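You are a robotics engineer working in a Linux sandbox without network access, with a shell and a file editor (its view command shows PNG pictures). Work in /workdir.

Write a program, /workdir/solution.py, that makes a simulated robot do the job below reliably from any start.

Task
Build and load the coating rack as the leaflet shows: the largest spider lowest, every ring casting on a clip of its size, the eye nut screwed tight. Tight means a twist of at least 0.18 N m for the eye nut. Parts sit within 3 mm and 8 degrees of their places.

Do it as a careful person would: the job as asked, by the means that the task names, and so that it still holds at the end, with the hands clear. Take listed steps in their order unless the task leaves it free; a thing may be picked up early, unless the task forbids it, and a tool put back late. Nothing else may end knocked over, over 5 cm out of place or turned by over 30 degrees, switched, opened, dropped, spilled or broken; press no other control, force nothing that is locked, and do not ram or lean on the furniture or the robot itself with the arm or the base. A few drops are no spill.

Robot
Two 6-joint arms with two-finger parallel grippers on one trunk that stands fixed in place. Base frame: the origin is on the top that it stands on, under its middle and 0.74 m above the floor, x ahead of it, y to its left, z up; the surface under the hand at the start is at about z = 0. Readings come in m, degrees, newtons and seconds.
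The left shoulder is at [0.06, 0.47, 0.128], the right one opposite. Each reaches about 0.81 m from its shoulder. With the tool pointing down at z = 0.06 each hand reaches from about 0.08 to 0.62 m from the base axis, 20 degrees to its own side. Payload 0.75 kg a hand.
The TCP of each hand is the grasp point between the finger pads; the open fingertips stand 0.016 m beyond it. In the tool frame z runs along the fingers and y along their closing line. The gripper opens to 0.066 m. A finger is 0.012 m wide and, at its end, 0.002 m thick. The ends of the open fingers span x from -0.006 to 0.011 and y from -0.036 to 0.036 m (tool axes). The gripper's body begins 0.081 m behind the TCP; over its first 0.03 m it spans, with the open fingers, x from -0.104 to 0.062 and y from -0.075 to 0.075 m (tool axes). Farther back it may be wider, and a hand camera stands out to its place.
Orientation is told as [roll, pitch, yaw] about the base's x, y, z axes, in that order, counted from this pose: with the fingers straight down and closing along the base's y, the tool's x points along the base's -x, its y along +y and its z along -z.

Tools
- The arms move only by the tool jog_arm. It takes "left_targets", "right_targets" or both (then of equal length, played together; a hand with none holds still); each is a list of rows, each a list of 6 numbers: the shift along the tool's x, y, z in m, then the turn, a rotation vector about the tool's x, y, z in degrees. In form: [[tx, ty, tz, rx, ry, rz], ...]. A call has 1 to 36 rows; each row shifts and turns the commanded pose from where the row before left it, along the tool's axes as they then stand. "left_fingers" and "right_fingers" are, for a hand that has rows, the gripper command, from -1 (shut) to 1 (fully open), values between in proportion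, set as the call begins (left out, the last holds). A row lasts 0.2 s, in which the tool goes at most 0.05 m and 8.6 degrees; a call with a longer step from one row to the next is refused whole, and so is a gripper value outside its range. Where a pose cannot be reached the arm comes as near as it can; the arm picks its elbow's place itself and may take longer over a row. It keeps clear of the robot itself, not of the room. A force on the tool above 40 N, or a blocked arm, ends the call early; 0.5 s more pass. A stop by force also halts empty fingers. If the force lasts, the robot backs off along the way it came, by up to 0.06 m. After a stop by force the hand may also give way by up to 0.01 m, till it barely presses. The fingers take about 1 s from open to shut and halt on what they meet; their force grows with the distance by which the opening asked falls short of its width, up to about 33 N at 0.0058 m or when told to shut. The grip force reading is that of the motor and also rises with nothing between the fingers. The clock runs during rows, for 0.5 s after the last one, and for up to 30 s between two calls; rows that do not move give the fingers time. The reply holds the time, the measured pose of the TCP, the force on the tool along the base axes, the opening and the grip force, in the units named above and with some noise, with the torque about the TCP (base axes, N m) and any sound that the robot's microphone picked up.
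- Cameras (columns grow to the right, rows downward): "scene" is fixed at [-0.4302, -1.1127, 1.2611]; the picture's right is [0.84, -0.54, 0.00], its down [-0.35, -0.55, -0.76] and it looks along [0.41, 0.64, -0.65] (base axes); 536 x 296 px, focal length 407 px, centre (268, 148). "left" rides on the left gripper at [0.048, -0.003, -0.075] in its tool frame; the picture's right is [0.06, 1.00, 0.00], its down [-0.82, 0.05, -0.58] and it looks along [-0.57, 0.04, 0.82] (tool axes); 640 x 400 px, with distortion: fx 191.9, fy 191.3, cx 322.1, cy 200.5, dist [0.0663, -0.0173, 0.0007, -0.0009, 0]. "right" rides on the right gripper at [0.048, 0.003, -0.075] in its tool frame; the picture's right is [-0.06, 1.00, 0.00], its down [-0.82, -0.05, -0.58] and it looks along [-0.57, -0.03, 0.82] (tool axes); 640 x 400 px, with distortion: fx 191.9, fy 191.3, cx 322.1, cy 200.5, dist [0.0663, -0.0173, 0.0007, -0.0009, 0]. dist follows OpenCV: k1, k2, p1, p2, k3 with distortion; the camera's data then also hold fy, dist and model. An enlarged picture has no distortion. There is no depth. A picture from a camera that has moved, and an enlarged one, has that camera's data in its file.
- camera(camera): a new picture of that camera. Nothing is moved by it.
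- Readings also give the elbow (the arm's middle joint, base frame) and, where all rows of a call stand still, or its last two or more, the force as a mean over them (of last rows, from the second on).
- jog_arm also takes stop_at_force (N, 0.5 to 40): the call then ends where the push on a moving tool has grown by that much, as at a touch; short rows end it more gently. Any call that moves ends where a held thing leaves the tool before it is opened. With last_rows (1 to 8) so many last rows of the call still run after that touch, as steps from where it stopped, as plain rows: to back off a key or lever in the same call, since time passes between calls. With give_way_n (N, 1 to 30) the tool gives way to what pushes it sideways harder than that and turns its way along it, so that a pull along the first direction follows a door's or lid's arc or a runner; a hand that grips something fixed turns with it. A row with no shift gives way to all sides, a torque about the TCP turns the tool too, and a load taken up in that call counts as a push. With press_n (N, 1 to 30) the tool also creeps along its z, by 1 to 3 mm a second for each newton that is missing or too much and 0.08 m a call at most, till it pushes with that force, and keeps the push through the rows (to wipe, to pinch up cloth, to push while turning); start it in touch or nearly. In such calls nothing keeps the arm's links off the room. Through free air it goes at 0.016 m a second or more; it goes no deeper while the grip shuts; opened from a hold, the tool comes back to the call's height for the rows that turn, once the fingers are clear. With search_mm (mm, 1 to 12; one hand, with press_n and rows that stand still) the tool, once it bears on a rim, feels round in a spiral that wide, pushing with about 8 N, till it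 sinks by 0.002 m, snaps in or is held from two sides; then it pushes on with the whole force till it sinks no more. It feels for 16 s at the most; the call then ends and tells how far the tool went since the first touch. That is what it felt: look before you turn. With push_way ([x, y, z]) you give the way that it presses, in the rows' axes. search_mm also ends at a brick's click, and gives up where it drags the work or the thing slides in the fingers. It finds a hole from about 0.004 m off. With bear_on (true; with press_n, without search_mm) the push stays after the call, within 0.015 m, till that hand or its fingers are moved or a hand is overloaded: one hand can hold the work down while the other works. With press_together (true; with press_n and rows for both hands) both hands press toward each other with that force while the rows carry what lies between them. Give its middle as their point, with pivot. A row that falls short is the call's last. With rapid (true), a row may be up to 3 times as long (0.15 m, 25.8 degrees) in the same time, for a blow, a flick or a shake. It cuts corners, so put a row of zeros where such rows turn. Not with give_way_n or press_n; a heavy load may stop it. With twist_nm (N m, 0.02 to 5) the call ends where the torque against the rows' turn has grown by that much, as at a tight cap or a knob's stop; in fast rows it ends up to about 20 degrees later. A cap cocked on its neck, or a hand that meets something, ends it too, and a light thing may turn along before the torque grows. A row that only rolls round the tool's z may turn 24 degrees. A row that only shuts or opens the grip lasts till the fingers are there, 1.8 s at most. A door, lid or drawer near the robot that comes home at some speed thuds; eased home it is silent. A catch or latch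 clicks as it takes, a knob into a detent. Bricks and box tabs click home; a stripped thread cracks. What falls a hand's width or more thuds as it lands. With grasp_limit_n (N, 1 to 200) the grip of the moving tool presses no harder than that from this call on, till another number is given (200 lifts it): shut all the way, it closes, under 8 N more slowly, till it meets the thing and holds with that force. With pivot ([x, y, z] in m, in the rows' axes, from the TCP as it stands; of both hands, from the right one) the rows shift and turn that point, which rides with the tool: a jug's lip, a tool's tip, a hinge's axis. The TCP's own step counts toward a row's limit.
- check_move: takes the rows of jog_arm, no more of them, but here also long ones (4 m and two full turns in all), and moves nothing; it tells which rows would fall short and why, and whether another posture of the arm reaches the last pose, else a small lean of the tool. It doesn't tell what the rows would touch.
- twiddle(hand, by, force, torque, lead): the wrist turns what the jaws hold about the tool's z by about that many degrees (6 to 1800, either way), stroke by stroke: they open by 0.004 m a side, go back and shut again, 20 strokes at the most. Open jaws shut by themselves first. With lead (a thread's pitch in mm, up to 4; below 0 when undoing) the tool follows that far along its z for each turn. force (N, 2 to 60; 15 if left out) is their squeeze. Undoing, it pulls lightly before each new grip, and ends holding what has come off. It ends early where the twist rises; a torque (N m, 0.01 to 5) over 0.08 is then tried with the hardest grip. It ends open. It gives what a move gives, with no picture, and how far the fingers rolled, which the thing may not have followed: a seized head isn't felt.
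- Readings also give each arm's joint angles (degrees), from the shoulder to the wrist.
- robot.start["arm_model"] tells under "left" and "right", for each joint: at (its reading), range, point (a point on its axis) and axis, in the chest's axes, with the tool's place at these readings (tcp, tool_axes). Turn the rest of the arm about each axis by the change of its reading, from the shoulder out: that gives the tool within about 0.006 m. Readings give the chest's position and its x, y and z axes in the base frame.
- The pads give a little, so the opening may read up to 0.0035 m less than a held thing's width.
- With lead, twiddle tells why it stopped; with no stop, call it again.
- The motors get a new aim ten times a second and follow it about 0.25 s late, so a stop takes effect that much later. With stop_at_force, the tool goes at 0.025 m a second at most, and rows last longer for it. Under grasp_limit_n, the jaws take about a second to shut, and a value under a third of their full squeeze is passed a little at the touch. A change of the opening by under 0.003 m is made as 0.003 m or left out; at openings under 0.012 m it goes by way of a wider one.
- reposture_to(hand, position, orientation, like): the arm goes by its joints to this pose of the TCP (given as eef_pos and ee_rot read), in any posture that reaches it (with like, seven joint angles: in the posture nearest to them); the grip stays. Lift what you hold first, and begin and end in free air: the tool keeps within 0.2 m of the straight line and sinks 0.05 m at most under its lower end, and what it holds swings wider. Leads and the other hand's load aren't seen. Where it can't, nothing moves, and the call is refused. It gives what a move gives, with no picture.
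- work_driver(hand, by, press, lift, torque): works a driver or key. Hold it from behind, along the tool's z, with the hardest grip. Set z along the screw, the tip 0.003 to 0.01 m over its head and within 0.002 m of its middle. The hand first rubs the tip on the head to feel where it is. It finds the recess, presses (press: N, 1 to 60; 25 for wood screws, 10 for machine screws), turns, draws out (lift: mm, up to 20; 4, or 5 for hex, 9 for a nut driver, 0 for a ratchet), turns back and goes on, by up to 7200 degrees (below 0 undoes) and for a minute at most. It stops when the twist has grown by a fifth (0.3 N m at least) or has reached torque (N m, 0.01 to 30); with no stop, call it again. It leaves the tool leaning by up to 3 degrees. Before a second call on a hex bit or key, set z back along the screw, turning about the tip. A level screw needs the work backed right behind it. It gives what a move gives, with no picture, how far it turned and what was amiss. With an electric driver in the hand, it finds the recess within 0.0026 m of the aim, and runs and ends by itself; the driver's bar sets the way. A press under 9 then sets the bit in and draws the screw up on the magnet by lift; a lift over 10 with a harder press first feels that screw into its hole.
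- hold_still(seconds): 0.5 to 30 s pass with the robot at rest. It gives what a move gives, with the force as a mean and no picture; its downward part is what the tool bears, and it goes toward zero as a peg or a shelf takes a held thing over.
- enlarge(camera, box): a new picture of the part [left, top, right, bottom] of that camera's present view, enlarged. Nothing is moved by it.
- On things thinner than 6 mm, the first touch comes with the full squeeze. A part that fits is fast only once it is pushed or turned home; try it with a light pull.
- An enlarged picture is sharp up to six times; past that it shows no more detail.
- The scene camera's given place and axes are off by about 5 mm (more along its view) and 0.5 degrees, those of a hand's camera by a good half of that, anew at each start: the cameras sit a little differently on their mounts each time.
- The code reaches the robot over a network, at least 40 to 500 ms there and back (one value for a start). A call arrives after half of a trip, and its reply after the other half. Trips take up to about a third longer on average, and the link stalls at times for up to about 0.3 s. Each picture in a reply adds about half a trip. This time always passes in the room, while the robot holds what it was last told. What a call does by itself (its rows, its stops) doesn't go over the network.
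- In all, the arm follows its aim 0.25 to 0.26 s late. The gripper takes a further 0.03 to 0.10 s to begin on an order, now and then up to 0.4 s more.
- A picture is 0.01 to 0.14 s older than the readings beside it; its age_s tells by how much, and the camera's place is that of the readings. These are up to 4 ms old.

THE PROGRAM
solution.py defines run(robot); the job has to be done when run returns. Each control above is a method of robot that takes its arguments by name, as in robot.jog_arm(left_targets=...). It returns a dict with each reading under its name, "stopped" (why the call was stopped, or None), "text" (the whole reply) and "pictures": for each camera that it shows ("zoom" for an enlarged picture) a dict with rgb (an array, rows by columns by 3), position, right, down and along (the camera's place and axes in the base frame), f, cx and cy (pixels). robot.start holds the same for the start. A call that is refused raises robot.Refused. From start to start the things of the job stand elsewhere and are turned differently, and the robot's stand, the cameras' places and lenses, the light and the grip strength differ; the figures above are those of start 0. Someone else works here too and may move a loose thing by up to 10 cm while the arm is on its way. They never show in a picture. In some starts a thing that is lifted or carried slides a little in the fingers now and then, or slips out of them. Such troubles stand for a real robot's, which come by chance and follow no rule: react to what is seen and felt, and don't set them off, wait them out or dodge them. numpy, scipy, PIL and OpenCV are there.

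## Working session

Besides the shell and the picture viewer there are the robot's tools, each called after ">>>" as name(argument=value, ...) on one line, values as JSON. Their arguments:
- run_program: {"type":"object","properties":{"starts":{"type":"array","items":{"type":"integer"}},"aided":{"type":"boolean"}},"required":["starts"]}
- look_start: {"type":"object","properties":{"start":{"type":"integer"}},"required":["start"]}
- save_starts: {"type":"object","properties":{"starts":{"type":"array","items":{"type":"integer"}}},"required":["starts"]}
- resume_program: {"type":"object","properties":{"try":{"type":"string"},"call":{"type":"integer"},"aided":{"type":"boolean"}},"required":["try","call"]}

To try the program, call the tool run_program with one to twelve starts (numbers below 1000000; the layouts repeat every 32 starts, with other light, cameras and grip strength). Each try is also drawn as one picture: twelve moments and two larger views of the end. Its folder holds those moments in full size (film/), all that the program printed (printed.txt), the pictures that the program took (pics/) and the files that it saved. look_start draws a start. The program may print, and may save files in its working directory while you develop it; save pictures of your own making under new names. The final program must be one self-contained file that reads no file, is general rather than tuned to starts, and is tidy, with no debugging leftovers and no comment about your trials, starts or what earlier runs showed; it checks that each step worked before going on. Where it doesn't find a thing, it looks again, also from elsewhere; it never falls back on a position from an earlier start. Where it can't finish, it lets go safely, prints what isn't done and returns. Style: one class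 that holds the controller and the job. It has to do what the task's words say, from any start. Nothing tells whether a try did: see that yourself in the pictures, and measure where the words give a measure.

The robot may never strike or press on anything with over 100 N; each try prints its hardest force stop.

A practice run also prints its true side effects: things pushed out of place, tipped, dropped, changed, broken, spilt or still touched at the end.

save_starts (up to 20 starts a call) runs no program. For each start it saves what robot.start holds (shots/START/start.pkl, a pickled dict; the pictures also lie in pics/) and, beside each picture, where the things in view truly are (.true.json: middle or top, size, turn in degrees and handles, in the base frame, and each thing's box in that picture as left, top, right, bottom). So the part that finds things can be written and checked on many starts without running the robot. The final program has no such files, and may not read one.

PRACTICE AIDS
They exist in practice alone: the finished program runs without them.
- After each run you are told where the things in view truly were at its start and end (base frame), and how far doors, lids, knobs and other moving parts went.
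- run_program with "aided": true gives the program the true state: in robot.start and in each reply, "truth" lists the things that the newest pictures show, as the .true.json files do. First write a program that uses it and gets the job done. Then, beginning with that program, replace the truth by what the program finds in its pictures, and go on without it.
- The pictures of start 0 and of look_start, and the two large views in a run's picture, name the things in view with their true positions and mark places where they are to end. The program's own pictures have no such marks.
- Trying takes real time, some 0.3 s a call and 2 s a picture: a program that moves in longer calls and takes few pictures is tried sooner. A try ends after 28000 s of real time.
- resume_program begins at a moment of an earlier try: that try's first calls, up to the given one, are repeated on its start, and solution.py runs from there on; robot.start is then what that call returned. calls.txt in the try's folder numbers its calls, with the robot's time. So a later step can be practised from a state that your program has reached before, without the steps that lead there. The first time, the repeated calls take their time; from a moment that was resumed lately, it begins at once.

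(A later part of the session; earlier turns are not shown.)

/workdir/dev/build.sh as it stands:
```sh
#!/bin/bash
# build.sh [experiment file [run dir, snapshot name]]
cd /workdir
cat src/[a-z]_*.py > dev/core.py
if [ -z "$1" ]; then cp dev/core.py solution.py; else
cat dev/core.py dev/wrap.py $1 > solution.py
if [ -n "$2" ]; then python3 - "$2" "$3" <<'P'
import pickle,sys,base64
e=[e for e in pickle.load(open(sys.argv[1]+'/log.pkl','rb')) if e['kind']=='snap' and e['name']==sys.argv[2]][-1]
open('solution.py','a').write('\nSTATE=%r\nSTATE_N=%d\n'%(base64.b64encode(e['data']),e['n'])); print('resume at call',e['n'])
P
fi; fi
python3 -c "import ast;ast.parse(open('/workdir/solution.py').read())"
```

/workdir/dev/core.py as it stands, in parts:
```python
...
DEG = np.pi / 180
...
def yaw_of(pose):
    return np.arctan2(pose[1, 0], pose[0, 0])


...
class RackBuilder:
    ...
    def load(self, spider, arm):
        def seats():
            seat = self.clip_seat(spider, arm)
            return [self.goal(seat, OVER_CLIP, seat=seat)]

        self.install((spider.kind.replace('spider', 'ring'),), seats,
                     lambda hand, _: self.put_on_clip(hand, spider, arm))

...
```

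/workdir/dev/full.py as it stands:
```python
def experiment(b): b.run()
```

View /workdir/runs/040_start11/film.png

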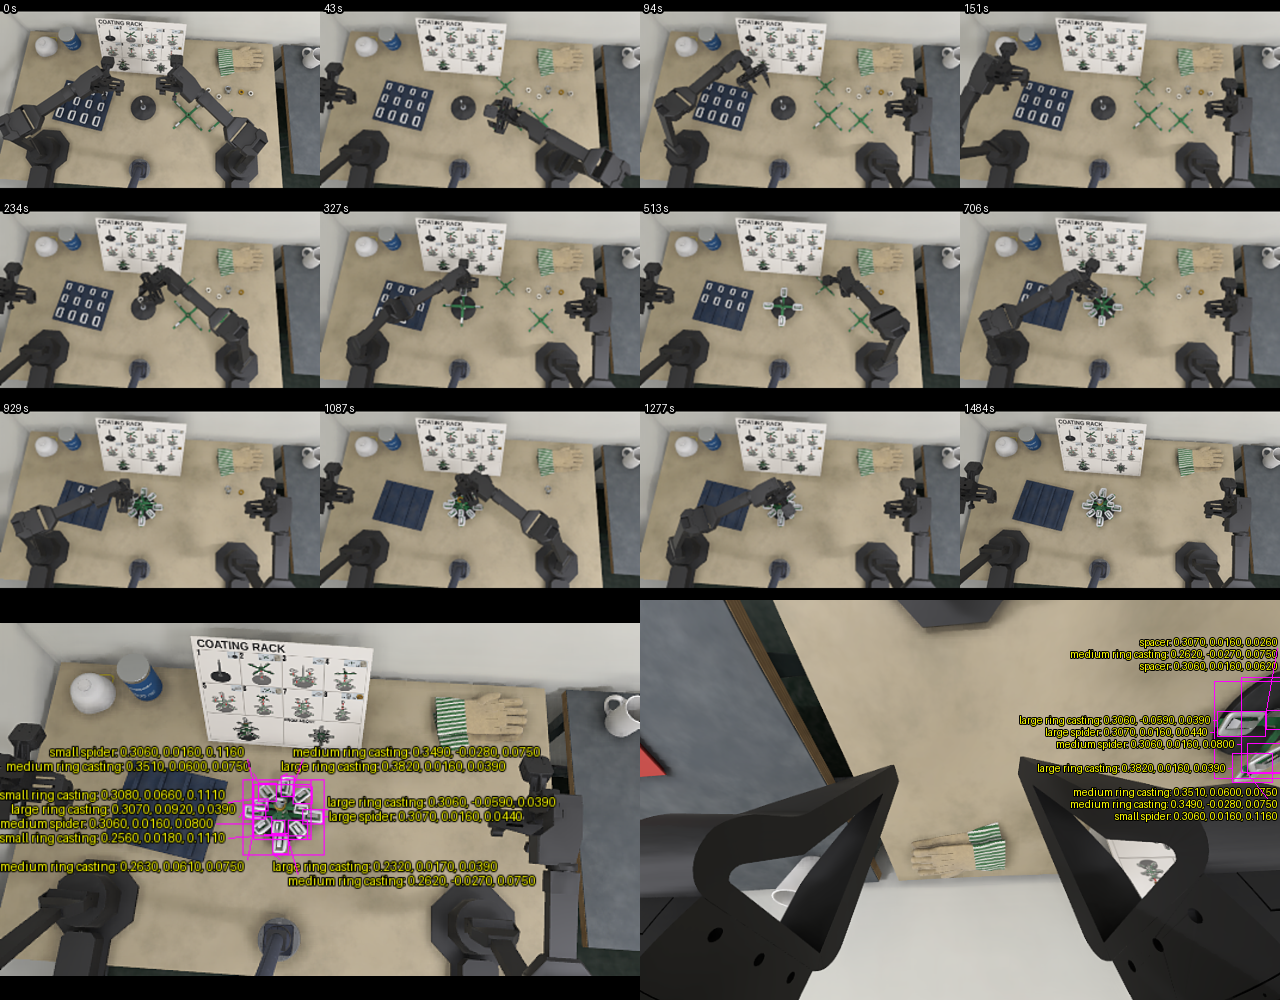

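```bash
cd /workdir; cp -r src dev/src_ctx8; printf '\n\ndef run(robot):\n    RackBuilder(robot).run()\n' > src/z_end.py; dev/build.sh dev/full.py; tail -8 dev/core.py
```

```text
            except (RuntimeError, self.robot.Refused) as trouble:
                print(f'Could not clear the {hand} hand: {trouble}.')
        left = self.not_done()
        print('Not done: ' + ', '.join(left) + '.' if left else 'The rack is built and loaded, its eye nut tight.')


def run(robot):
    RackBuilder(robot).run()
```

>>> run_program(starts=[32,33,34,35,36,37,38,39], aided=true)

```text
start 32: the program ran to its end; ended at 1995 s after 1029 calls; force stops 0; side effects: none; picture: runs/041_start32/film.png
truly, at the start (base frame, m): spacer middle [0.45, -0.172, 0.008], turned -62.0 degrees; large spider middle [0.22, -0.088, 0.01], turned -36.0 degrees; large ring casting middle [0.206, 0.498, 0.023], turned 5.0 degrees; large ring casting middle [0.212, 0.432, 0.023], turned 5.0 degrees; large ring casting middle [0.218, 0.366, 0.023], turned 5.0 degrees; large ring casting middle [0.224, 0.3, 0.023], turned 5.0 degrees; spacer middle [0.423, -0.246, 0.008], turned 50.0 degrees; medium spider middle [0.198, -0.274, 0.01], turned -69.0 degrees; medium ring casting middle [0.284, 0.504, 0.023], turned 5.0 degrees; medium ring casting middle [0.29, 0.439, 0.023], turned 5.0 degrees; medium ring casting middle [0.295, 0.373, 0.023], turned 5.0 degrees; medium ring casting middle [0.301, 0.307, 0.023], turned 5.0 degrees; spacer middle [0.435, -0.303, 0.008], turned -62.0 degrees; small spider middle [0.405, -0.039, 0.01], turned -24.0 degrees; small ring casting middle [0.351, 0.51, 0.023], turned 5.0 degrees; small ring casting middle [0.357, 0.445,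 0.023], turned 5.0 degrees
truly, at the end (base frame, m): spacer middle [0.313, 0.159, 0.098], turned -38.0 degrees; large spider middle [0.313, 0.16, 0.044], turned 87.0 degrees; large ring casting middle [0.238, 0.162, 0.039], turned 176.0 degrees; large ring casting middle [0.31, 0.084, 0.039], turned -93.0 degrees; large ring casting middle [0.388, 0.157, 0.039], turned -3.0 degrees; large ring casting middle [0.315, 0.234, 0.039], turned 86.0 degrees; spacer middle [0.313, 0.159, 0.062], turned 85.0 degrees; medium spider middle [0.313, 0.16, 0.08], turned -49.0 degrees; medium ring casting middle [0.267, 0.118, 0.075], turned -139.0 degrees; medium ring casting middle [0.355, 0.113, 0.075], turned -50.0 degrees; medium ring casting middle [0.271, 0.206, 0.075], turned 130.0 degrees; medium ring casting middle [0.359, 0.201, 0.075], turned 41.0 degrees; small spider middle [0.313, 0.159, 0.116], turned -6.0 degrees; small ring casting middle [0.316, 0.209, 0.111], turned 84.0 degrees; small ring casting middle [0.309, 0.109, 0.111], turned -96.0 degrees; small ring casting middle [0.263, 0.163, 0.111], turned 174.0 degrees
130 aside:medium ring S> S LS LR  [242 grip [ 5.6  0.1  2.3  1.3  0.4 -1.1]]
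LR LR LR S> S   # 342 jog_arm STOPPED stopped in row 6 (left hand): the held thing left the tool; the commanded pose is now the measured one []
Trying again: the spacer is not in the fingers.
 [342 put away]
S MS>   # 391 jog_arm STOPPED stopped in row 5 (right hand): the held thing left the tool; the commanded pose is now the measured one []
Trying again: the right arm was stopped on its way.
 [391 put away]
MS> MS MR MR MR MR S> S SS SR SR SR SR C> C LN> LN> N Trying again: the nut does not go down the post.
 [788 put away]
While looking: could not find every nut or lying nut.
N |||||||17 20 17 18 24 25 30 28 base 0.04
The rack is built and loaded, its eye nut tight.
cpu 185 calls 1029

start 33: the program ran to its end; ended at 1368 s after 734 calls; force stops 0; side effects: none; picture: runs/041_start33/film.png
truly, at the start (base frame, m): spacer middle [0.601, -0.206, 0.008], turned -52.0 degrees; large spider middle [0.285, -0.175, 0.01], turned -45.0 degrees; large ring casting middle [0.209, 0.464, 0.023], turned 5.0 degrees; large ring casting middle [0.215, 0.398, 0.023], turned 5.0 degrees; large ring casting middle [0.221, 0.332, 0.023], turned 5.0 degrees; large ring casting middle [0.227, 0.267, 0.023], turned 5.0 degrees; spacer middle [0.426, -0.416, 0.008], turned 50.0 degrees; medium spider middle [0.267, -0.35, 0.01], turned -48.0 degrees; medium ring casting middle [0.287, 0.47, 0.023], turned 5.0 degrees; medium ring casting middle [0.293, 0.405, 0.023], turned 5.0 degrees; medium ring casting middle [0.299, 0.339, 0.023], turned 5.0 degrees; medium ring casting middle [0.304, 0.273, 0.023], turned 5.0 degrees; spacer middle [0.49, -0.434, 0.008], turned 146.0 degrees; small spider middle [0.445, -0.155, 0.01], turned -45.0 degrees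; small ring casting middle [0.355, 0.476, 0.023], turned 5.0 degrees; small ring casting middle [0.361, 0.41, 0.023], turned 5.0 degrees
truly, at the end (base frame, m): spacer middle [0.308, 0.062, 0.098], turned -23.0 degrees; large spider middle [0.308, 0.063, 0.044], turned 88.0 degrees; large ring casting middle [0.384, 0.062, 0.039], turned -1.0 degrees; large ring casting middle [0.308, 0.137, 0.039], turned 88.0 degrees; large ring casting middle [0.308, -0.013, 0.039], turned -91.0 degrees; large ring casting middle [0.234, 0.063, 0.039], turned 178.0 degrees; spacer middle [0.308, 0.062, 0.026], turned -22.0 degrees; medium spider middle [0.308, 0.062, 0.08], turned 132.0 degrees; medium ring casting middle [0.353, 0.105, 0.075], turned 42.0 degrees; medium ring casting middle [0.265, 0.107, 0.075], turned 132.0 degrees; medium ring casting middle [0.351, 0.017, 0.075], turned -47.0 degrees; medium ring casting middle [0.264, 0.02, 0.075], turned -137.0 degrees; spacer middle [0.308, 0.062, 0.062], turned 81.0 degrees; small spider middle [0.308, 0.062, 0.116], turned -4.0 degrees; small ring casting middle [0.311, 0.113, 0.111], turned 86.0 degrees; small ring casting middle [0.258, 0.065, 0.111], turned 176.0 degrees
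S LS  [141 grip [-3.2 -1.6  4.6  0.2  0.1  0.2]]
LR LR LR LR S MS  [300 grip [-3.9  1.1  5.1  1.  -0.3 -0.7]]
MR MR MR MR S SS SR SR SR SR C N ||||||23 19 21 23 24 24 30 29 base 0.04
The rack is built and loaded, its eye nut tight.
cpu 42 calls 734

start 34: the program ran to its end; ended at 1627 s after 874 calls; force stops 0; side effects: none; picture: runs/041_start34/film.png
truly, at the start (base frame, m): spacer middle [0.437, -0.401, 0.008], turned -100.0 degrees; large spider middle [0.285, -0.275, 0.01], turned -45.0 degrees; large ring casting middle [0.116, 0.269, 0.023], turned 31.0 degrees; large ring casting middle [0.15, 0.213, 0.023], turned 31.0 degrees; large ring casting middle [0.184, 0.156, 0.023], turned 31.0 degrees; large ring casting middle [0.218, 0.099, 0.023], turned 31.0 degrees; spacer middle [0.465, -0.447, 0.008], turned -64.0 degrees; medium spider middle [0.26, -0.487, 0.01], turned -59.0 degrees; medium ring casting middle [0.183, 0.309, 0.023], turned 31.0 degrees; medium ring casting middle [0.217, 0.253, 0.023], turned 31.0 degrees; medium ring casting middle [0.251, 0.196, 0.023], turned 31.0 degrees; medium ring casting middle [0.285, 0.139, 0.023], turned 31.0 degrees; spacer middle [0.427, -0.547, 0.008], turned -128.0 degrees; small spider middle [0.444, -0.255, 0.01], turned -45.0 degrees; small ring casting middle [0.241, 0.344, 0.023], turned 31.0 degrees; small ring casting middle [0.275, 0.287, 0.023], turned 31.0 degrees
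truly, at the end (base frame, m): spacer middle [0.309, -0.039, 0.098], turned -74.0 degrees; large spider middle [0.309, -0.04, 0.044], turned 89.0 degrees; large ring casting middle [0.234, -0.04, 0.039], turned 179.0 degrees; large ring casting middle [0.309, -0.115, 0.039], turned -92.0 degrees; large ring casting middle [0.384, -0.04, 0.039], turned -1.0 degrees; large ring casting middle [0.309, 0.035, 0.039], turned 88.0 degrees; spacer middle [0.309, -0.041, 0.062], turned 86.0 degrees; medium spider middle [0.309, -0.04, 0.08], turned 133.0 degrees; medium ring casting middle [0.267, 0.004, 0.075], turned 131.0 degrees; medium ring casting middle [0.354, 0.003, 0.075], turned 43.0 degrees; medium ring casting middle [0.352, -0.085, 0.075], turned -47.0 degrees; medium ring casting middle [0.265, -0.083, 0.075], turned -138.0 degrees; spacer middle [0.31, -0.04, 0.026], turned -65.0 degrees; small spider middle [0.309, -0.04, 0.116], turned -4.0 degrees; small ring casting middle [0.307, -0.09, 0.111], turned -93.0 degrees; small ring casting middle [0.259, -0.038, 0.111], turned 173.0 degrees
S LS LR LR LR> LR LR> LR S Trying again: the spacer is not where it was.
 [288 put away]
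S MS MR> MR MR> MR MR MR S SS SR SR SR SR C LN> Trying again: the fingers do not get down round the lying nut.
 [653 put away]
LN> Trying again: the fingers do not get down round the lying nut.
 [662 put away]
LN> LN> N ||||||15 18 19 25 24 26 30 34 base 0.04
The rack is built and loaded, its eye nut tight.
cpu 138 calls 874

start 35: the program ran to its end; ended at 1439 s after 773 calls; force stops 0; side effects: none; picture: runs/041_start35/film.png
truly, at the start (base frame, m): spacer middle [0.474, -0.285, 0.008], turned -92.0 degrees; large spider middle [0.285, -0.175, 0.01], turned -45.0 degrees; large ring casting middle [0.231, 0.406, 0.023], turned 11.0 degrees; large ring casting middle [0.244, 0.342, 0.023], turned 11.0 degrees; large ring casting middle [0.257, 0.277, 0.023], turned 11.0 degrees; large ring casting middle [0.27, 0.212, 0.023], turned 11.0 degrees; spacer middle [0.463, -0.329, 0.008], turned 169.0 degrees; medium spider middle [0.27, -0.345, 0.01], turned -45.0 degrees; medium ring casting middle [0.308, 0.422, 0.023], turned 11.0 degrees; medium ring casting middle [0.321, 0.357, 0.023], turned 11.0 degrees; medium ring casting middle [0.334, 0.292, 0.023], turned 11.0 degrees; medium ring casting middle [0.347, 0.227, 0.023], turned 11.0 degrees; spacer middle [0.445, -0.414, 0.008], turned 60.0 degrees; small spider middle [0.445, -0.155, 0.01], turned -45.0 degrees; small ring casting middle [0.374, 0.435, 0.023], turned 11.0 degrees; small ring casting middle [0.387, 0.37, 0.023], turned 11.0 degrees
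truly, at the end (base frame, m): spacer middle [0.312, 0.059, 0.098], turned -55.0 degrees; large spider middle [0.312, 0.059, 0.044], turned 88.0 degrees; large ring casting middle [0.387, 0.058, 0.039], turned -2.0 degrees; large ring casting middle [0.313, 0.133, 0.039], turned 88.0 degrees; large ring casting middle [0.311, -0.016, 0.039], turned -92.0 degrees; large ring casting middle [0.237, 0.06, 0.039], turned 178.0 degrees; spacer middle [0.312, 0.059, 0.062], turned 116.0 degrees; medium spider middle [0.311, 0.059, 0.08], turned -138.0 degrees; medium ring casting middle [0.356, 0.101, 0.075], turned 41.0 degrees; medium ring casting middle [0.268, 0.104, 0.075], turned 131.0 degrees; medium ring casting middle [0.354, 0.013, 0.075], turned -47.0 degrees; medium ring casting middle [0.267, 0.016, 0.075], turned -138.0 degrees; spacer middle [0.311, 0.059, 0.026], turned -5.0 degrees; small spider middle [0.312, 0.059, 0.116], turned -4.0 degrees; small ring casting middle [0.261, 0.061, 0.111], turned 177.0 degrees; small ring casting middle [0.309, 0.008, 0.111], turned -93.0 degrees
S LS LR LR LR LR S MS MR MR MR MR S Trying again: the spacer is not where it was.
 [409 put away]
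S SS SR SR SR SR C LN> N |||||||17 20 20 19 24 28 27 34 base 0.03
The rack is built and loaded, its eye nut tight.
cpu 68 calls 773

start 36: the program ran to its end; ended at 1935 s after 914 calls; force stops 0; side effects: none; picture: runs/041_start36/film.png
truly, at the start (base frame, m): spacer middle [0.437, -0.488, 0.008], turned -90.0 degrees; large spider middle [0.285, -0.375, 0.01], turned -45.0 degrees; large ring casting middle [0.132, 0.214, 0.023], turned 28.0 degrees; large ring casting middle [0.163, 0.156, 0.023], turned 28.0 degrees; large ring casting middle [0.193, 0.097, 0.023], turned 28.0 degrees; large ring casting middle [0.224, 0.039, 0.023], turned 28.0 degrees; spacer middle [0.439, -0.538, 0.008], turned -79.0 degrees; medium spider middle [0.27, -0.545, 0.01], turned -45.0 degrees; medium ring casting middle [0.201, 0.25, 0.023], turned 28.0 degrees; medium ring casting middle [0.232, 0.192, 0.023], turned 28.0 degrees; medium ring casting middle [0.263, 0.133, 0.023], turned 28.0 degrees; medium ring casting middle [0.293, 0.075, 0.023], turned 28.0 degrees; spacer middle [0.472, -0.61, 0.008], turned 11.0 degrees; small spider middle [0.475, -0.352, 0.01], turned -43.0 degrees; small ring casting middle [0.261, 0.282, 0.023], turned 28.0 degrees; small ring casting middle [0.292, 0.223, 0.023], turned 28.0 degrees
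truly, at the end (base frame, m): spacer middle [0.308, -0.141, 0.098], turned 87.0 degrees; large spider middle [0.309, -0.141, 0.044], turned 88.0 degrees; large ring casting middle [0.31, -0.066, 0.039], turned 88.0 degrees; large ring casting middle [0.308, -0.216, 0.039], turned -92.0 degrees; large ring casting middle [0.384, -0.141, 0.039], turned -2.0 degrees; large ring casting middle [0.235, -0.14, 0.039], turned 178.0 degrees; spacer middle [0.309, -0.141, 0.062], turned -171.0 degrees; medium spider middle [0.309, -0.141, 0.08], turned 133.0 degrees; medium ring casting middle [0.353, -0.098, 0.075], turned 44.0 degrees; medium ring casting middle [0.353, -0.185, 0.075], turned -48.0 degrees; medium ring casting middle [0.265, -0.097, 0.075], turned 132.0 degrees; medium ring casting middle [0.265, -0.185, 0.075], turned -137.0 degrees; spacer middle [0.309, -0.14, 0.026], turned 73.0 degrees; small spider middle [0.309, -0.141, 0.116], turned -3.0 degrees; small ring casting middle [0.308, -0.19, 0.111], turned -92.0 degrees; small ring casting middle [0.309, -0.09, 0.111], turned 87.0 degrees
S LS LR LR LR> LR LR> LR S MS MR MR MR> MR MR> MR> MR S SS SR> SR  [608 grip [-6.1  0.   3.  -1.3  6.9  1.9]]
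SR SR SR> SR C LN> N ||||||16 20 23 22 30 25 31 34 base 0.04
The rack is built and loaded, its eye nut tight.
cpu 107 calls 914

start 37: the program ran to its end; ended at 1645 s after 857 calls; force stops 0; side effects: none; picture: runs/041_start37/film.png
truly, at the start (base frame, m): spacer middle [0.438, -0.493, 0.008], turned 179.0 degrees; large spider middle [0.285, -0.275, 0.01], turned -45.0 degrees; large ring casting middle [0.174, 0.282, 0.023], turned 13.0 degrees; large ring casting middle [0.189, 0.218, 0.023], turned 13.0 degrees; large ring casting middle [0.204, 0.154, 0.023], turned 13.0 degrees; large ring casting middle [0.219, 0.09, 0.023], turned 13.0 degrees; spacer middle [0.464, -0.376, 0.008], turned -87.0 degrees; medium spider middle [0.27, -0.445, 0.01], turned -45.0 degrees; medium ring casting middle [0.25, 0.3, 0.023], turned 13.0 degrees; medium ring casting middle [0.265, 0.236, 0.023], turned 13.0 degrees; medium ring casting middle [0.28, 0.172, 0.023], turned 13.0 degrees; medium ring casting middle [0.295, 0.107, 0.023], turned 13.0 degrees; spacer middle [0.453, -0.55, 0.008], turned 163.0 degrees; small spider middle [0.521, -0.242, 0.01], turned -38.0 degrees; small ring casting middle [0.316, 0.315, 0.023], turned 13.0 degrees; small ring casting middle [0.331, 0.251, 0.023], turned 13.0 degrees
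truly, at the end (base frame, m): spacer middle [0.307, -0.044, 0.062], turned -62.0 degrees; large spider middle [0.306, -0.044, 0.044], turned 178.0 degrees; large ring casting middle [0.308, 0.031, 0.039], turned 87.0 degrees; large ring casting middle [0.231, -0.043, 0.039], turned 177.0 degrees; large ring casting middle [0.381, -0.045, 0.039], turned -3.0 degrees; large ring casting middle [0.305, -0.12, 0.039], turned -94.0 degrees; spacer middle [0.306, -0.045, 0.098], turned 27.0 degrees; medium spider middle [0.306, -0.044, 0.08], turned -139.0 degrees; medium ring casting middle [0.261, -0.086, 0.075], turned -139.0 degrees; medium ring casting middle [0.264, 0.002, 0.075], turned 131.0 degrees; medium ring casting middle [0.352, -0.002, 0.075], turned 41.0 degrees; medium ring casting middle [0.348, -0.089, 0.075], turned -49.0 degrees; spacer middle [0.307, -0.044, 0.026], turned 94.0 degrees; small spider middle [0.306, -0.044, 0.116], turned -5.0 degrees; small ring casting middle [0.256, -0.041, 0.111], turned 174.0 degrees; small ring casting middle [0.302, -0.095, 0.111], turned -95.0 degrees
S LS  [145 grip [-0.4 -1.7  6.  -0.5 -0.  -0. ]]
LR> LR LR> LR LR 269 aside:medium ring LR S MS MR> MR MR MR MR> MR> MR S SS Trying again: the small spider is not where it was.
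 [529 put away]
SS SR SR SR SR C N |||||||25 26 29 26 29 28 29 37 base 0.04
The rack is built and loaded, its eye nut tight.
cpu 88 calls 857

start 38: the program ran to its end; ended at 1657 s after 774 calls; force stops 0; side effects: none; picture: runs/041_start38/film.png
truly, at the start (base frame, m): spacer middle [0.395, -0.397, 0.008], turned -75.0 degrees; large spider middle [0.277, -0.281, 0.01], turned -52.0 degrees; large ring casting middle [0.221, 0.367, 0.023], turned -25.0 degrees; large ring casting middle [0.193, 0.307, 0.023], turned -25.0 degrees; large ring casting middle [0.165, 0.247, 0.023], turned -25.0 degrees; large ring casting middle [0.136, 0.188, 0.023], turned -25.0 degrees; spacer middle [0.478, -0.553, 0.008], turned -178.0 degrees; medium spider middle [0.254, -0.553, 0.01], turned -109.0 degrees; medium ring casting middle [0.292, 0.333, 0.023], turned -25.0 degrees; medium ring casting middle [0.263, 0.273, 0.023], turned -25.0 degrees; medium ring casting middle [0.235, 0.214, 0.023], turned -25.0 degrees; medium ring casting middle [0.207, 0.154, 0.023], turned -25.0 degrees; spacer middle [0.577, -0.384, 0.008], turned -19.0 degrees; small spider middle [0.445, -0.255, 0.01], turned -45.0 degrees; small ring casting middle [0.353, 0.304, 0.023], turned -25.0 degrees; small ring casting middle [0.325, 0.244, 0.023], turned -25.0 degrees
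truly, at the end (base frame, m): spacer middle [0.31, -0.04, 0.026], turned -165.0 degrees; large spider middle [0.31, -0.04, 0.044], turned 180.0 degrees; large ring casting middle [0.309, 0.035, 0.039], turned 90.0 degrees; large ring casting middle [0.235, -0.041, 0.039], turned 180.0 degrees; large ring casting middle [0.385, -0.039, 0.039], turned 0.0 degrees; large ring casting middle [0.311, -0.116, 0.039], turned -90.0 degrees; spacer middle [0.31, -0.04, 0.062], turned -22.0 degrees; medium spider middle [0.31, -0.04, 0.08], turned 135.0 degrees; medium ring casting middle [0.354, -0.083, 0.075], turned -46.0 degrees; medium ring casting middle [0.353, 0.005, 0.075], turned 44.0 degrees; medium ring casting middle [0.362, -0.272, 0.003], turned -141.0 degrees; medium ring casting middle [0.267, -0.084, 0.075], turned -135.0 degrees; spacer middle [0.577, -0.384, 0.008], turned -19.0 degrees; small spider middle [0.445, -0.255, 0.01], turned -45.0 degrees; small ring casting middle [0.353, 0.304, 0.023], turned -25.0 degrees; small ring casting middle [0.325, 0.244, 0.023], turned -25.0 degrees
S LS LR> LR LR> LR LR LR S MS MR MR> MR> MR   # 413 jog_arm STOPPED stopped in row 32 (right hand): the held thing left the tool; the commanded pose is now the measured one []
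Trying again: the right arm was stopped on its way.
 [413 put away]
MR Trying again: the medium ring is not where it was.
 [434 put away]
MR Trying again: the medium ring is not where it was.
 [450 put away]
MR Trying again: the medium ring is not where it was.
 [467 put away]
MR Trying again: the medium ring is not where it was.
 [483 put away]
MR Trying again: the medium ring is not where it was.
 [499 put away]
MR> MR MR MR Trying again: the medium ring is not where it was.
 [584 put away]
MR Trying again: the medium ring is not where it was.
 [599 put away]
MR Trying again: the medium ring is not where it was.
 [613 put away]
MR Trying again: the medium ring is not where it was.
 [627 put away]
MR Trying again: the medium ring is not where it was.
 [641 put away]
MR Trying again: the medium ring is not where it was.
 [655 put away]
MR Trying again: the medium ring is not where it was.
 [669 put away]
MR>e Trying again: the medium ring is not where it was.
 [683 put away]
MR>e Trying again: the medium ring is not where it was.
 [697 put away]
MR Trying again: the medium ring is not where it was.
 [711 put away]
MR>e Trying again: the medium ring is not where it was.
 [726 put away]
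MR>e Trying again: the medium ring is not where it was.
 [741 put away]
MR Trying again: the medium ring is not where it was.
 [756 put away]
MR>e Trying again: the medium ring is not where it was.
 [770 put away]
Stopping: the medium ring would not go to its place.
Not done: 1 x spacer not fitted, 1 x collar not fitted, 1 x small spider not fitted, 1 x medium ring not fitted, 4 x small ring not fitted, eye nut not tight.
cpu 200 calls 774

start 39: the program ran to its end; ended at 1858 s after 931 calls; force stops 0; side effects: none; picture: runs/041_start39/film.png
truly, at the start (base frame, m): spacer middle [0.411, -0.5, 0.008], turned -77.0 degrees; large spider middle [0.285, -0.375, 0.01], turned -45.0 degrees; large ring casting middle [0.128, 0.227, 0.023], turned -3.0 degrees; large ring casting middle [0.124, 0.161, 0.023], turned -3.0 degrees; large ring casting middle [0.121, 0.096, 0.023], turned -3.0 degrees; large ring casting middle [0.117, 0.03, 0.023], turned -3.0 degrees; spacer middle [0.466, -0.587, 0.008], turned -82.0 degrees; medium spider middle [0.241, -0.528, 0.01], turned -52.0 degrees; medium ring casting middle [0.206, 0.223, 0.023], turned -3.0 degrees; medium ring casting middle [0.202, 0.157, 0.023], turned -3.0 degrees; medium ring casting middle [0.198, 0.091, 0.023], turned -3.0 degrees; medium ring casting middle [0.195, 0.025, 0.023], turned -3.0 degrees; spacer middle [0.439, -0.629, 0.008], turned -95.0 degrees; small spider middle [0.445, -0.355, 0.01], turned -45.0 degrees; small ring casting middle [0.274, 0.218, 0.023], turned -3.0 degrees; small ring casting middle [0.27, 0.153, 0.023], turned -3.0 degrees
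truly, at the end (base frame, m): spacer middle [0.311, -0.141, 0.098], turned -131.0 degrees; large spider middle [0.311, -0.141, 0.044], turned 88.0 degrees; large ring casting middle [0.386, -0.142, 0.039], turned -2.0 degrees; large ring casting middle [0.312, -0.066, 0.039], turned 88.0 degrees; large ring casting middle [0.311, -0.216, 0.039], turned -92.0 degrees; large ring casting middle [0.236, -0.14, 0.039], turned 178.0 degrees; spacer middle [0.311, -0.141, 0.062], turned 169.0 degrees; medium spider middle [0.311, -0.141, 0.08], turned 132.0 degrees; medium ring casting middle [0.356, -0.099, 0.075], turned 42.0 degrees; medium ring casting middle [0.268, -0.096, 0.075], turned 132.0 degrees; medium ring casting middle [0.354, -0.186, 0.075], turned -48.0 degrees; medium ring casting middle [0.267, -0.183, 0.075], turned -139.0 degrees; spacer middle [0.311, -0.142, 0.026], turned -19.0 degrees; small spider middle [0.311, -0.141, 0.116], turned 86.0 degrees; small ring casting middle [0.313, -0.091, 0.111], turned 85.0 degrees; small ring casting middle [0.36, -0.143, 0.111], turned -2.0 degrees
S LS LR LR LR> LR Trying again: the large ring is not where it was.
 [229 put away]
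LR> LR  [281 find rack]
LR> LR S MS MR MR MR> MR MR S  [521 grip [  7.3  -0.1  -5.2  -0.1 -26.8  -0.1]]
Trying again: the spacer does not go down the post.
 [545 put away]
S SS SR SR SR> SR Trying again: the small ring has shifted in the fingers.
 [677 put away]
SR SR C N ||||||16 22 23 21 24 27 28 30 base 0.04
The rack is built and loaded, its eye nut tight.
cpu 105 calls 931
```

```bash
cd /workdir/dev; cat off.py | head -70; cat mv.py c.py tr.py st.py | head -120
```

```text
"""offline helper: a builder restored from a run's snapshot"""
import sys,zlib; sys.path.insert(0,'/workdir/dev')
from v import *
from core import *
np.set_printoptions(precision=2,suppress=True,linewidth=170)
def tw(T): return to_twist(T)*[1e3,1e3,1e3,57.3,57.3,57.3]
def builder(run,name='found',cls=RackBuilder):
    L=load(run); e=[e for e in L if e['kind']=='snap' and (name is None or e['name']==name)][-1]
    b=cls.__new__(cls); b.__dict__.update(pickle.loads(zlib.decompress(e['data'])))
    for t in b.things: t.shape=SHAPES[t.kind]
    return b,{e['n']:e for e in L if e['kind']=='pic'},L
def draw(pic,*fits,sc=.7,txt=''):
    im=cv2.resize(cv2.resize(pic['rgb'][:,:,::-1],(640,400)),None,fx=sc,fy=sc,interpolation=cv2.INTER_AREA)
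    for f in fits:
        if f.count:
            for u,g in zip(f.outline.uv,f.good): cv2.circle(im,tuple(np.round((u*[640/pic['rgb'].shape[1],400/pic['rgb'].shape[0]]+.5)*sc-.5).astype(int).tolist()),1,(0,0,255) if g else (255,255,0),-1)
        txt+=' %.2f'%f.share
    cv2.putText(im,txt,(4,14),0,0.5,(255,0,255),1); return im
def sheet(ims,cols=4,out='/workdir/view/a.png'):
    ims=list(ims)
    while len(ims)%cols: ims.append(ims[0]*0)
    cv2.imwrite(out,np.vstack([np.hstack(ims[i:i+cols]) for i in range(0,len(ims),cols)]))
"""mv.py cols scale run:n,n run:a-b ... : pictures of several runs with their best fits"""
from v import *
cols,sc=int(sys.argv[1]),float(sys.argv[2]); ims=[]
for arg in sys.argv[3:]:
    run,spec=arg.split(':'); L=load(run); P={e['n']:e for e in L if e['kind']=='pic'}; F={}
    for e in L:
        if e['kind']=='fit': F.setdefault(e['n'],[]).append(e)
    ns=[]
    for part in spec.split(','):
        if '-' in part: a,b=map(int,part.split('-')); ns+=[n for n in P if a<=n<=b]
        else: ns.append(int(part))
    for n in ns:
        im=picture(P[n])['rgb'][:,:,::-1]; im=cv2.copyMakeBorder(im,0,max(0,400-im.shape[0]),0,max(0,640-im.shape[1]),0)[:400,:640]
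        im=cv2.resize(im,None,fx=sc,fy=sc,interpolation=cv2.INTER_AREA if sc<1 else cv2.INTER_CUBIC); txt=run.split('start')[-1]+':'+str(n)
        for f in sorted(F.get(n,[]),key=lambda f:-f['count'])[:1]:
            if f['uv'] is None: continue
            txt+=' %s %.2f %d'%(f['what'],f['share'],f['count'])
            for u,g in zip(f['uv'].astype(float),f['good']): cv2.circle(im,tuple(np.round((u+.5)*sc-.5).astype(int).tolist()),1,(0,0,255) if g else (255,255,0),-1)
        cv2.putText(im,txt,(4,14),0,0.5,(255,0,255),1); ims.append(im)
while len(ims)%cols: ims.append(ims[0]*0)
cv2.imwrite('/workdir/view/a.png',np.vstack([np.hstack(ims[i:i+cols]) for i in range(0,len(ims),cols)]))
"""c.py run a:b : the calls"""
from off import *
L=load(sys.argv[1]); a,b=map(int,sys.argv[2].split(':'))
for e in L:
    if not a<=e['n']<=b: continue
    if e['kind']=='call':
        h='left' if 'left_targets' in e['kw'] or e['kw'].get('hand')=='left' else 'right'; r=e['r']
        print(e['n'],e['name'][:3],h[0],len(e['kw'].get(h+'_targets',[])),{k:v for k,v in e['kw'].items() if 'targets' not in k and e['name']=='jog_arm'} or '','t%.0f'%r['time_s'],(np.array(r[h+'_eef_pos'])*1e3).round(1),r[h+'_ee_rot'],'F',r[h+'_wrist_force'],'T',r[h+'_torque'],'w',r[h+'_gripper_width'],r[h+'_finger_force'],(r['stopped'] or '')[:70])
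    if e['kind']=='fit': print('    ',e['n'],e['what'],'%.2f'%e['share'],e['count'],'moved',tw(inv(e['before'])@e['pose']).round(1))
    if e['kind']=='settle': print('     settle',e['calls'],e['ok'],e['err'].round(1))
"""tr.py run a:b name : truth of a thing over the pictures"""
from off import *
L=load(sys.argv[1]); a,b=map(int,sys.argv[2].split(':')); last=None
for e in L:
    if e['kind']=='pic' and a<=e['n']<=b and e['truth']:
        s=[(t['name'],t.get('centre'),t['yaw'],t['tilt']) for t in e['truth'] if any(k in t['name'] for k in sys.argv[3:])]
        if s!=last: print(e['n'],s)
        last=s
from off import *
for run in sys.argv[1:]:
    L=load(run); S=[e for e in L if e['kind']=='settle']
    c=np.array([e['calls'] for e in S]); d=np.array([norm(e['err'][:3]) for e in S])
    print(run,len(S),'calls',np.bincount(c),'err p50 %.2f p90 %.2f max %.2f'%(np.median(d),np.percentile(d,90),d.max()),'bad at',[(e['n'],round(norm(e['err'][:3]),1)) for e in S if norm(e['err'][:3])>1.6])
    b=builder(run,None)[0]
    for h in HANDS: print('   ',h,b.lag_learned[h][1]/DEG,b.lag_learned[h][-1]/DEG)
    for what in ('confirm','grip'):
        N=[e for e in L if e['kind']=='note' and e['what']==what and e['off'] is not None]
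        for k in ('spacer','spider','ring','collar','nut'):
            o=np.array([e['off'] for e in N if k in e['thing']])
            if len(o) and what=='confirm': print('   ',what,k,len(o),'max',np.abs(o).max(0).round(1))
```

View /workdir/runs/041_start38/film.png

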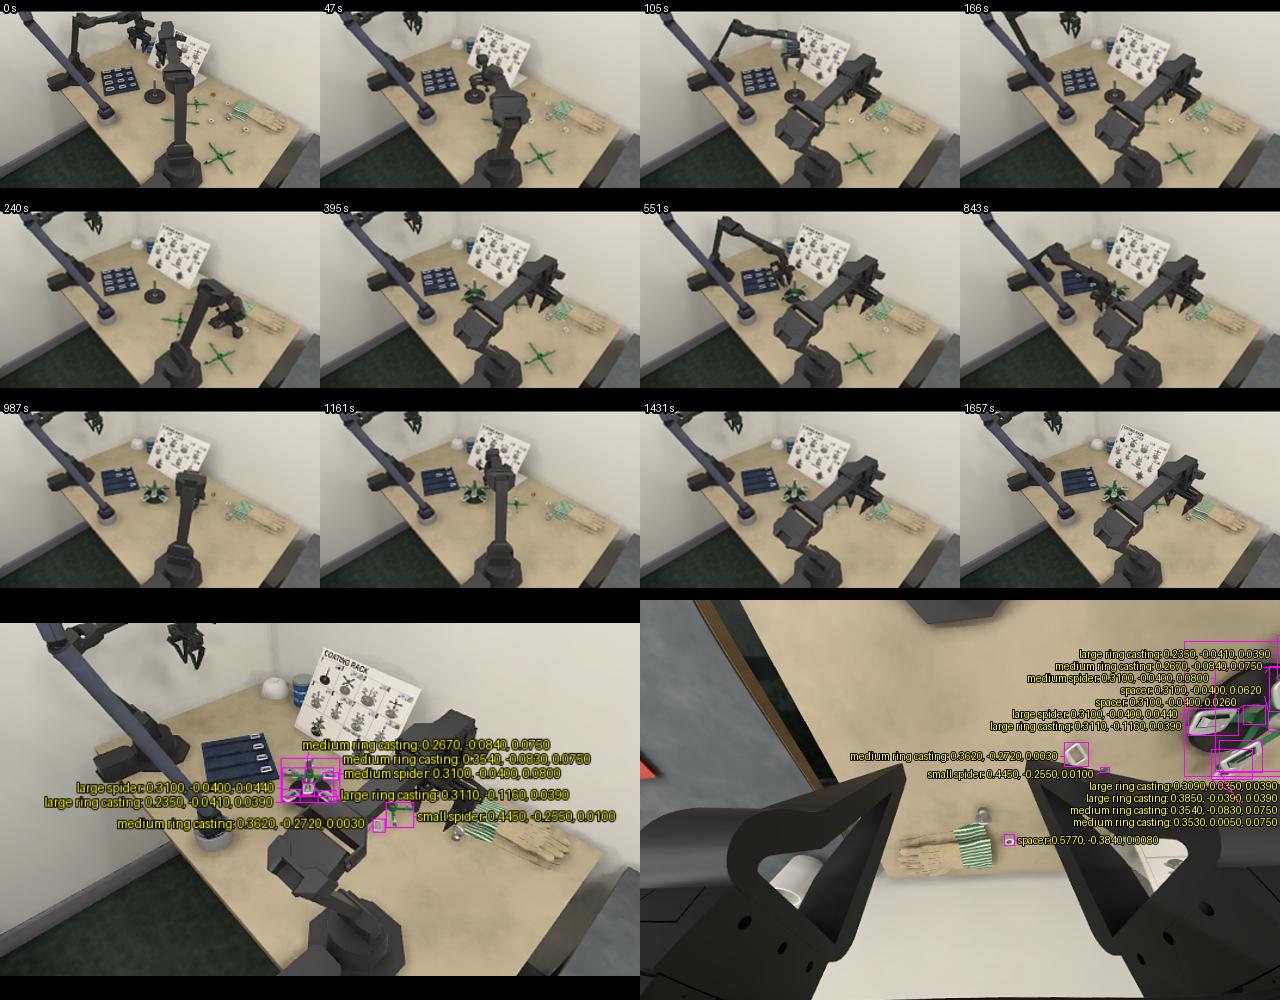

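```bash
cd /workdir/dev; python3 c.py 041_start38 413:452 | grep -v "jog\|rep" | cut -c1-150 | awk '{k=$1; c[k]++; if (c[k]<=4) print}' | head -90; python3 - <<'P'
from off import *
L=load('041_start38')
for e in L:
    if e['kind']=='note' and e['what'] in('plan','fallen') and e['n']>400:
        p=e.get('at',e.get('pose')); print(e['n'],e['what'],e['thing'],e.get('hand'),e.get('share'),(p[:3,3]*1e3).round(1),round(yaw_of(p)/DEG),round(np.arccos(p[2,2])/DEG))
P
```

```text
     422 tray 0.46 19 moved [ -5.6 -22.5  -0.   -0.    0.    0.8]
     422 tray 1.00 61 moved [ -8.5 -33.3   0.3  -0.3   0.4 -27.2]
     423 tray 1.00 61 moved [  0.2   0.2   0.4  -0.5   0.5 -27.2]
     422 large ring 0.42 37 moved [ -3.4   1.6  -0.    0.    0.  -25.9]
     422 medium ring 1.00 80 moved [  0.3  -1.5  -0.    0.    0.  -27.1]
     424 large ring 0.36 32 moved [ -4.    1.5  -0.1  -0.    0.  -27.3]
     424 medium ring 1.00 80 moved [  0.2   0.3  -0.2   0.    0.2 -27.1]
     424 small ring 0.47 28 moved [  3.2  -2.2  -0.    0.    0.1 152.9]
     425 large ring 0.25 22 moved [ -3.6 -12.3  -0.1   0.1   0.1  66. ]
     425 medium ring 0.23 18 moved [ -4.4   2.2  -0.    0.   -0.  -20.1]
     425 small ring 0.82 49 moved [  0.    0.6   0.1   0.   -0.  -27.1]
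     426 large ring 0.32 28 moved [ -3.9   1.8  -0.1  -0.2   0.1 -27.5]
     426 medium ring 1.00 80 moved [  0.5   0.6  -0.6  -0.3   0.2 -27.3]
     426 small ring 0.48 29 moved [  3.3  -2.1  -0.1   0.1   0.1 153. ]
     427 large ring 0.27 24 moved [ -3.3 -10.6   0.    0.    0.1  63. ]
     427 medium ring 0.35 28 moved [ -4.5   2.1   0.   -0.1   0.  -27.8]
     427 small ring 0.73 44 moved [  0.8   0.5   0.1  -0.2   0.1 -27. ]
     428 large ring 0.27 24 moved [ -3.7 -12.1  -0.1   0.    0.1  65.2]
     428 medium ring 0.23 18 moved [ -4.5   3.3  -0.    0.   -0.  -23. ]
     428 small ring 0.87 52 moved [  0.    0.6   0.1   0.1  -0.  -27.2]
     429 large ring 0.26 23 moved [ -3.7 -12.   -0.1   0.1   0.1  65.5]
     429 medium ring 0.25 20 moved [ -3.9   3.6  -0.   -0.    0.  -27.5]
     429 small ring 0.98 59 moved [  0.    0.5  -0.    0.1   0.  -27.5]
     430 large ring 0.45 32 moved [  -6.4   -3.9   -0.1   -0.3    0.7 -140.9]
     430 medium ring 0.81 48 moved [  -1.8    2.1    0.    -0.2   -0.3 -142.1]
     430 small ring 0.43 19 moved [   2.6    3.7    0.    -0.1    0.2 -143.2]
     427 small ring 0.57 34 moved [-0.4  0.5  0.2  0.  -0.1  0.5]
     434 medium ring 0.31 25 moved [-11.7   5.1   0.3  -0.    0.    1.9]
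     434 medium ring 0.49 39 moved [-14.7   5.1   0.2  -0.1   0.1   2.3]
     434 medium ring 0.35 28 moved [-13.2   5.2  -0.1  -0.   -0.    3.7]
     434 medium ring 0.25 20 moved [-7.4  6.  -0.1 -0.  -0.   4.6]
     438 tray 0.46 19 moved [ -5.8 -21.2  -0.   -0.    0.    1.1]
     438 tray 1.00 61 moved [ -8.6 -33.1   0.2  -0.3   0.3 -27.2]
     439 tray 1.00 61 moved [  0.2   0.1   0.5  -0.5   0.5 -27.2]
     438 large ring 0.42 37 moved [ -3.4   1.8  -0.    0.    0.  -26. ]
     438 medium ring 1.00 80 moved [  0.2  -1.3   0.    0.    0.  -27.1]
     440 large ring 0.36 32 moved [ -4.    1.6  -0.1  -0.1   0.  -27.3]
     440 medium ring 1.00 80 moved [  0.2   0.3  -0.2   0.    0.1 -27. ]
     440 small ring 0.47 28 moved [  3.2  -2.2  -0.    0.    0.1 153.1]
     441 large ring 0.26 23 moved [ -3.6 -12.4  -0.1   0.1   0.1  66.1]
     441 medium ring 0.33 26 moved [ -3.5   4.   -0.   -0.   -0.  -28.4]
     441 small ring 0.85 51 moved [  0.1   0.6   0.1   0.    0.  -27.2]
     442 large ring 0.35 31 moved [ -3.9   1.9  -0.2  -0.2   0.1 -27.7]
     442 medium ring 1.00 80 moved [  0.4   0.6  -0.7  -0.3   0.2 -27.3]
     442 small ring 0.48 29 moved [  3.2  -2.1  -0.1   0.1   0.1 153. ]
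     443 large ring 0.24 21 moved [ -3.3 -10.8   0.   -0.    0.1  63. ]
     443 medium ring 0.25 20 moved [ -4.3   2.3  -0.    0.   -0.  -20.2]
     443 small ring 0.73 44 moved [  0.8   0.4   0.1  -0.2   0.1 -26.9]
     444 large ring 0.26 23 moved [ -3.7 -12.1  -0.    0.    0.   65.3]
     444 medium ring 0.26 21 moved [ -4.5   2.8  -0.   -0.    0.  -21.5]
     444 small ring 0.90 54 moved [  0.1   0.6   0.1   0.1  -0.  -27.3]
     445 large ring 0.27 24 moved [ -3.8 -12.1  -0.1   0.1   0.1  65.5]
     445 medium ring 0.19 15 moved [ -4.2   3.3   0.   -0.    0.  -25.7]
     445 small ring 0.98 59 moved [  0.1   0.4   0.    0.1   0.  -27.4]
     446 large ring 0.56 40 moved [  -2.3   -2.    -0.2   -0.3    1.  -141. ]
     446 medium ring 0.83 52 moved [  -0.9    1.9    0.3   -1.    -0.8 -143. ]
     446 small ring 0.56 24 moved [   2.4    4.4   -0.     0.1    0.  -141.7]
     443 small ring 0.57 34 moved [-0.4  0.6  0.2  0.  -0.1  0.5]
     450 medium ring 0.34 27 moved [-8.9  5.1  0.2  0.   0.   3.3]
     450 medium ring 0.40 32 moved [-11.    5.   -0.   -0.1  -0.    3. ]
     450 medium ring 0.40 32 moved [-10.2   5.3  -0.4   0.   -0.1   5.1]
     450 medium ring 0.28 22 moved [-8.2  5.8 -0.   0.  -0.   5.1]
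430 fallen small ring None 0.9 [253.9 127.9  25.5] -27 0
430 plan medium ring right None [ 335.4 -275.9    0. ] -142 0
434 fallen medium ring None 0.43210227272727264 [ 350.1 -270.9    0.2] -140 0
446 fallen small ring None 0.8666666666666667 [253.8 128.1  25.5] -27 0
446 plan medium ring right None [ 336.1 -275.4    0.3] -143 1
450 fallen medium ring None 0.29090909090909095 [ 348.  -272.6   -0. ] -140 0
463 fallen small ring None 0.9 [254.3 128.2  25.4] -27 0
463 plan medium ring right None [ 335.6 -273.5    0.3] -143 1
467 fallen medium ring None 0.43210227272727264 [ 349.9 -271.     0.1] -140 0
479 fallen small ring None 0.8666666666666667 [254.1 128.1  25.5] -27 0
479 plan medium ring right None [ 335.8 -274.7    0.4] -143 1
483 fallen medium ring None 0.45454545454545453 [ 348.4 -271.9   -0.1] -140 0
495 plan medium ring right None [ 334.8 -274.2    0.3] -143 1
499 fallen medium ring None 0.36818181818181817 [ 350.8 -270.     0.3] -140 0
511 plan medium ring left None [284.1 333.6  19.5] -27 0
528 plan medium ring right None [163.5  45.    0. ] 119 0
556 plan medium ring left None [254.  274.9  19.8] -27 0
580 plan medium ring right None [ 335.3 -275.2    0.3] -143 1
584 fallen medium ring None 0.27301136363636364 [ 347.6 -272.8   -0.1] -140 0
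595 plan medium ring right None [ 335.7 -274.4    0.4] -143 1
599 fallen medium ring None 0.24329113924050627 [ 346.8 -272.5    5.9] -139 36
609 plan medium ring right None [ 335.1 -275.2    0.3] -143 1
613 fallen medium ring None 0.27301136363636364 [ 347.6 -273.1   -0.1] -140 0
623 fallen small ring None 0.8833333333333333 [254.5 128.   25.4] -27 0
623 plan medium ring right None [ 336.2 -274.4    0.4] -143 1
627 fallen medium ring None 0.35621419676214194 [ 348.8 -270.8    4.9] -139 36
637 plan medium ring right None [ 335.5 -272.9    0.3] -143 1
641 fallen medium ring None 0.3113823163138231 [ 345.9 -273.1    5.1] -139 32
651 fallen small ring None 0.9 [254.7 128.2  25.4] -27 0
651 plan medium ring right None [ 336.1 -273.7    0.3] -143 1
655 fallen medium ring None 0.27801136363636364 [ 349.  -270.8    5.2] -140 34
665 fallen small ring None 0.8666666666666667 [253.8 128.3  25.5] -27 0
665 plan medium ring right None [ 335.2 -274.1    0.3] -143 1
669 fallen medium ring None 0.3113823163138231 [ 346.5 -272.6    5.5] -139 29
679 plan medium ring right None [ 335.2 -273.7    0.3] -143 1
683 fallen medium ring None 0.53 [ 350.7 -268.6    3.2] -153 41
693 fallen small ring None 0.8666666666666667 [254.  128.7  25.5] -27 0
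693 plan medium ring right None [ 335.7 -274.3    0.3] -143 1
697 fallen medium ring None 0.29818181818181816 [ 345.6 -271.7    7.7] -133 33
707 plan medium ring right None [ 335.3 -273.5    0.3] -143 1
711 fallen medium ring None 0.30937499999999996 [ 350.3 -270.7    0. ] -140 0
721 fallen small ring None 0.8666666666666667 [254.4 128.3  25.3] -27 0
721 plan medium ring right None [ 336.  -273.8    0.3] -143 1
726 fallen medium ring None 0.34022727272727266 [ 349.5 -274.2   11.7] -153 63
737 plan medium ring right None [ 335.  -274.4    0.3] -143 1
741 fallen medium ring None 0.36210227272727263 [ 344.8 -271.2   12.4] 58 79
752 fallen small ring None 0.8666666666666667 [253.9 128.   25.5] -27 0
752 plan medium ring right None [ 335.5 -274.2    0.4] -143 1
756 fallen medium ring None 0.4350505050505051 [ 347.6 -271.7    4.8] -139 25
766 plan medium ring right None [ 336.4 -274.1    0.4] -143 1
770 fallen medium ring None 0.5175000000000001 [ 350.  -268.5    5.3] -144 42
```

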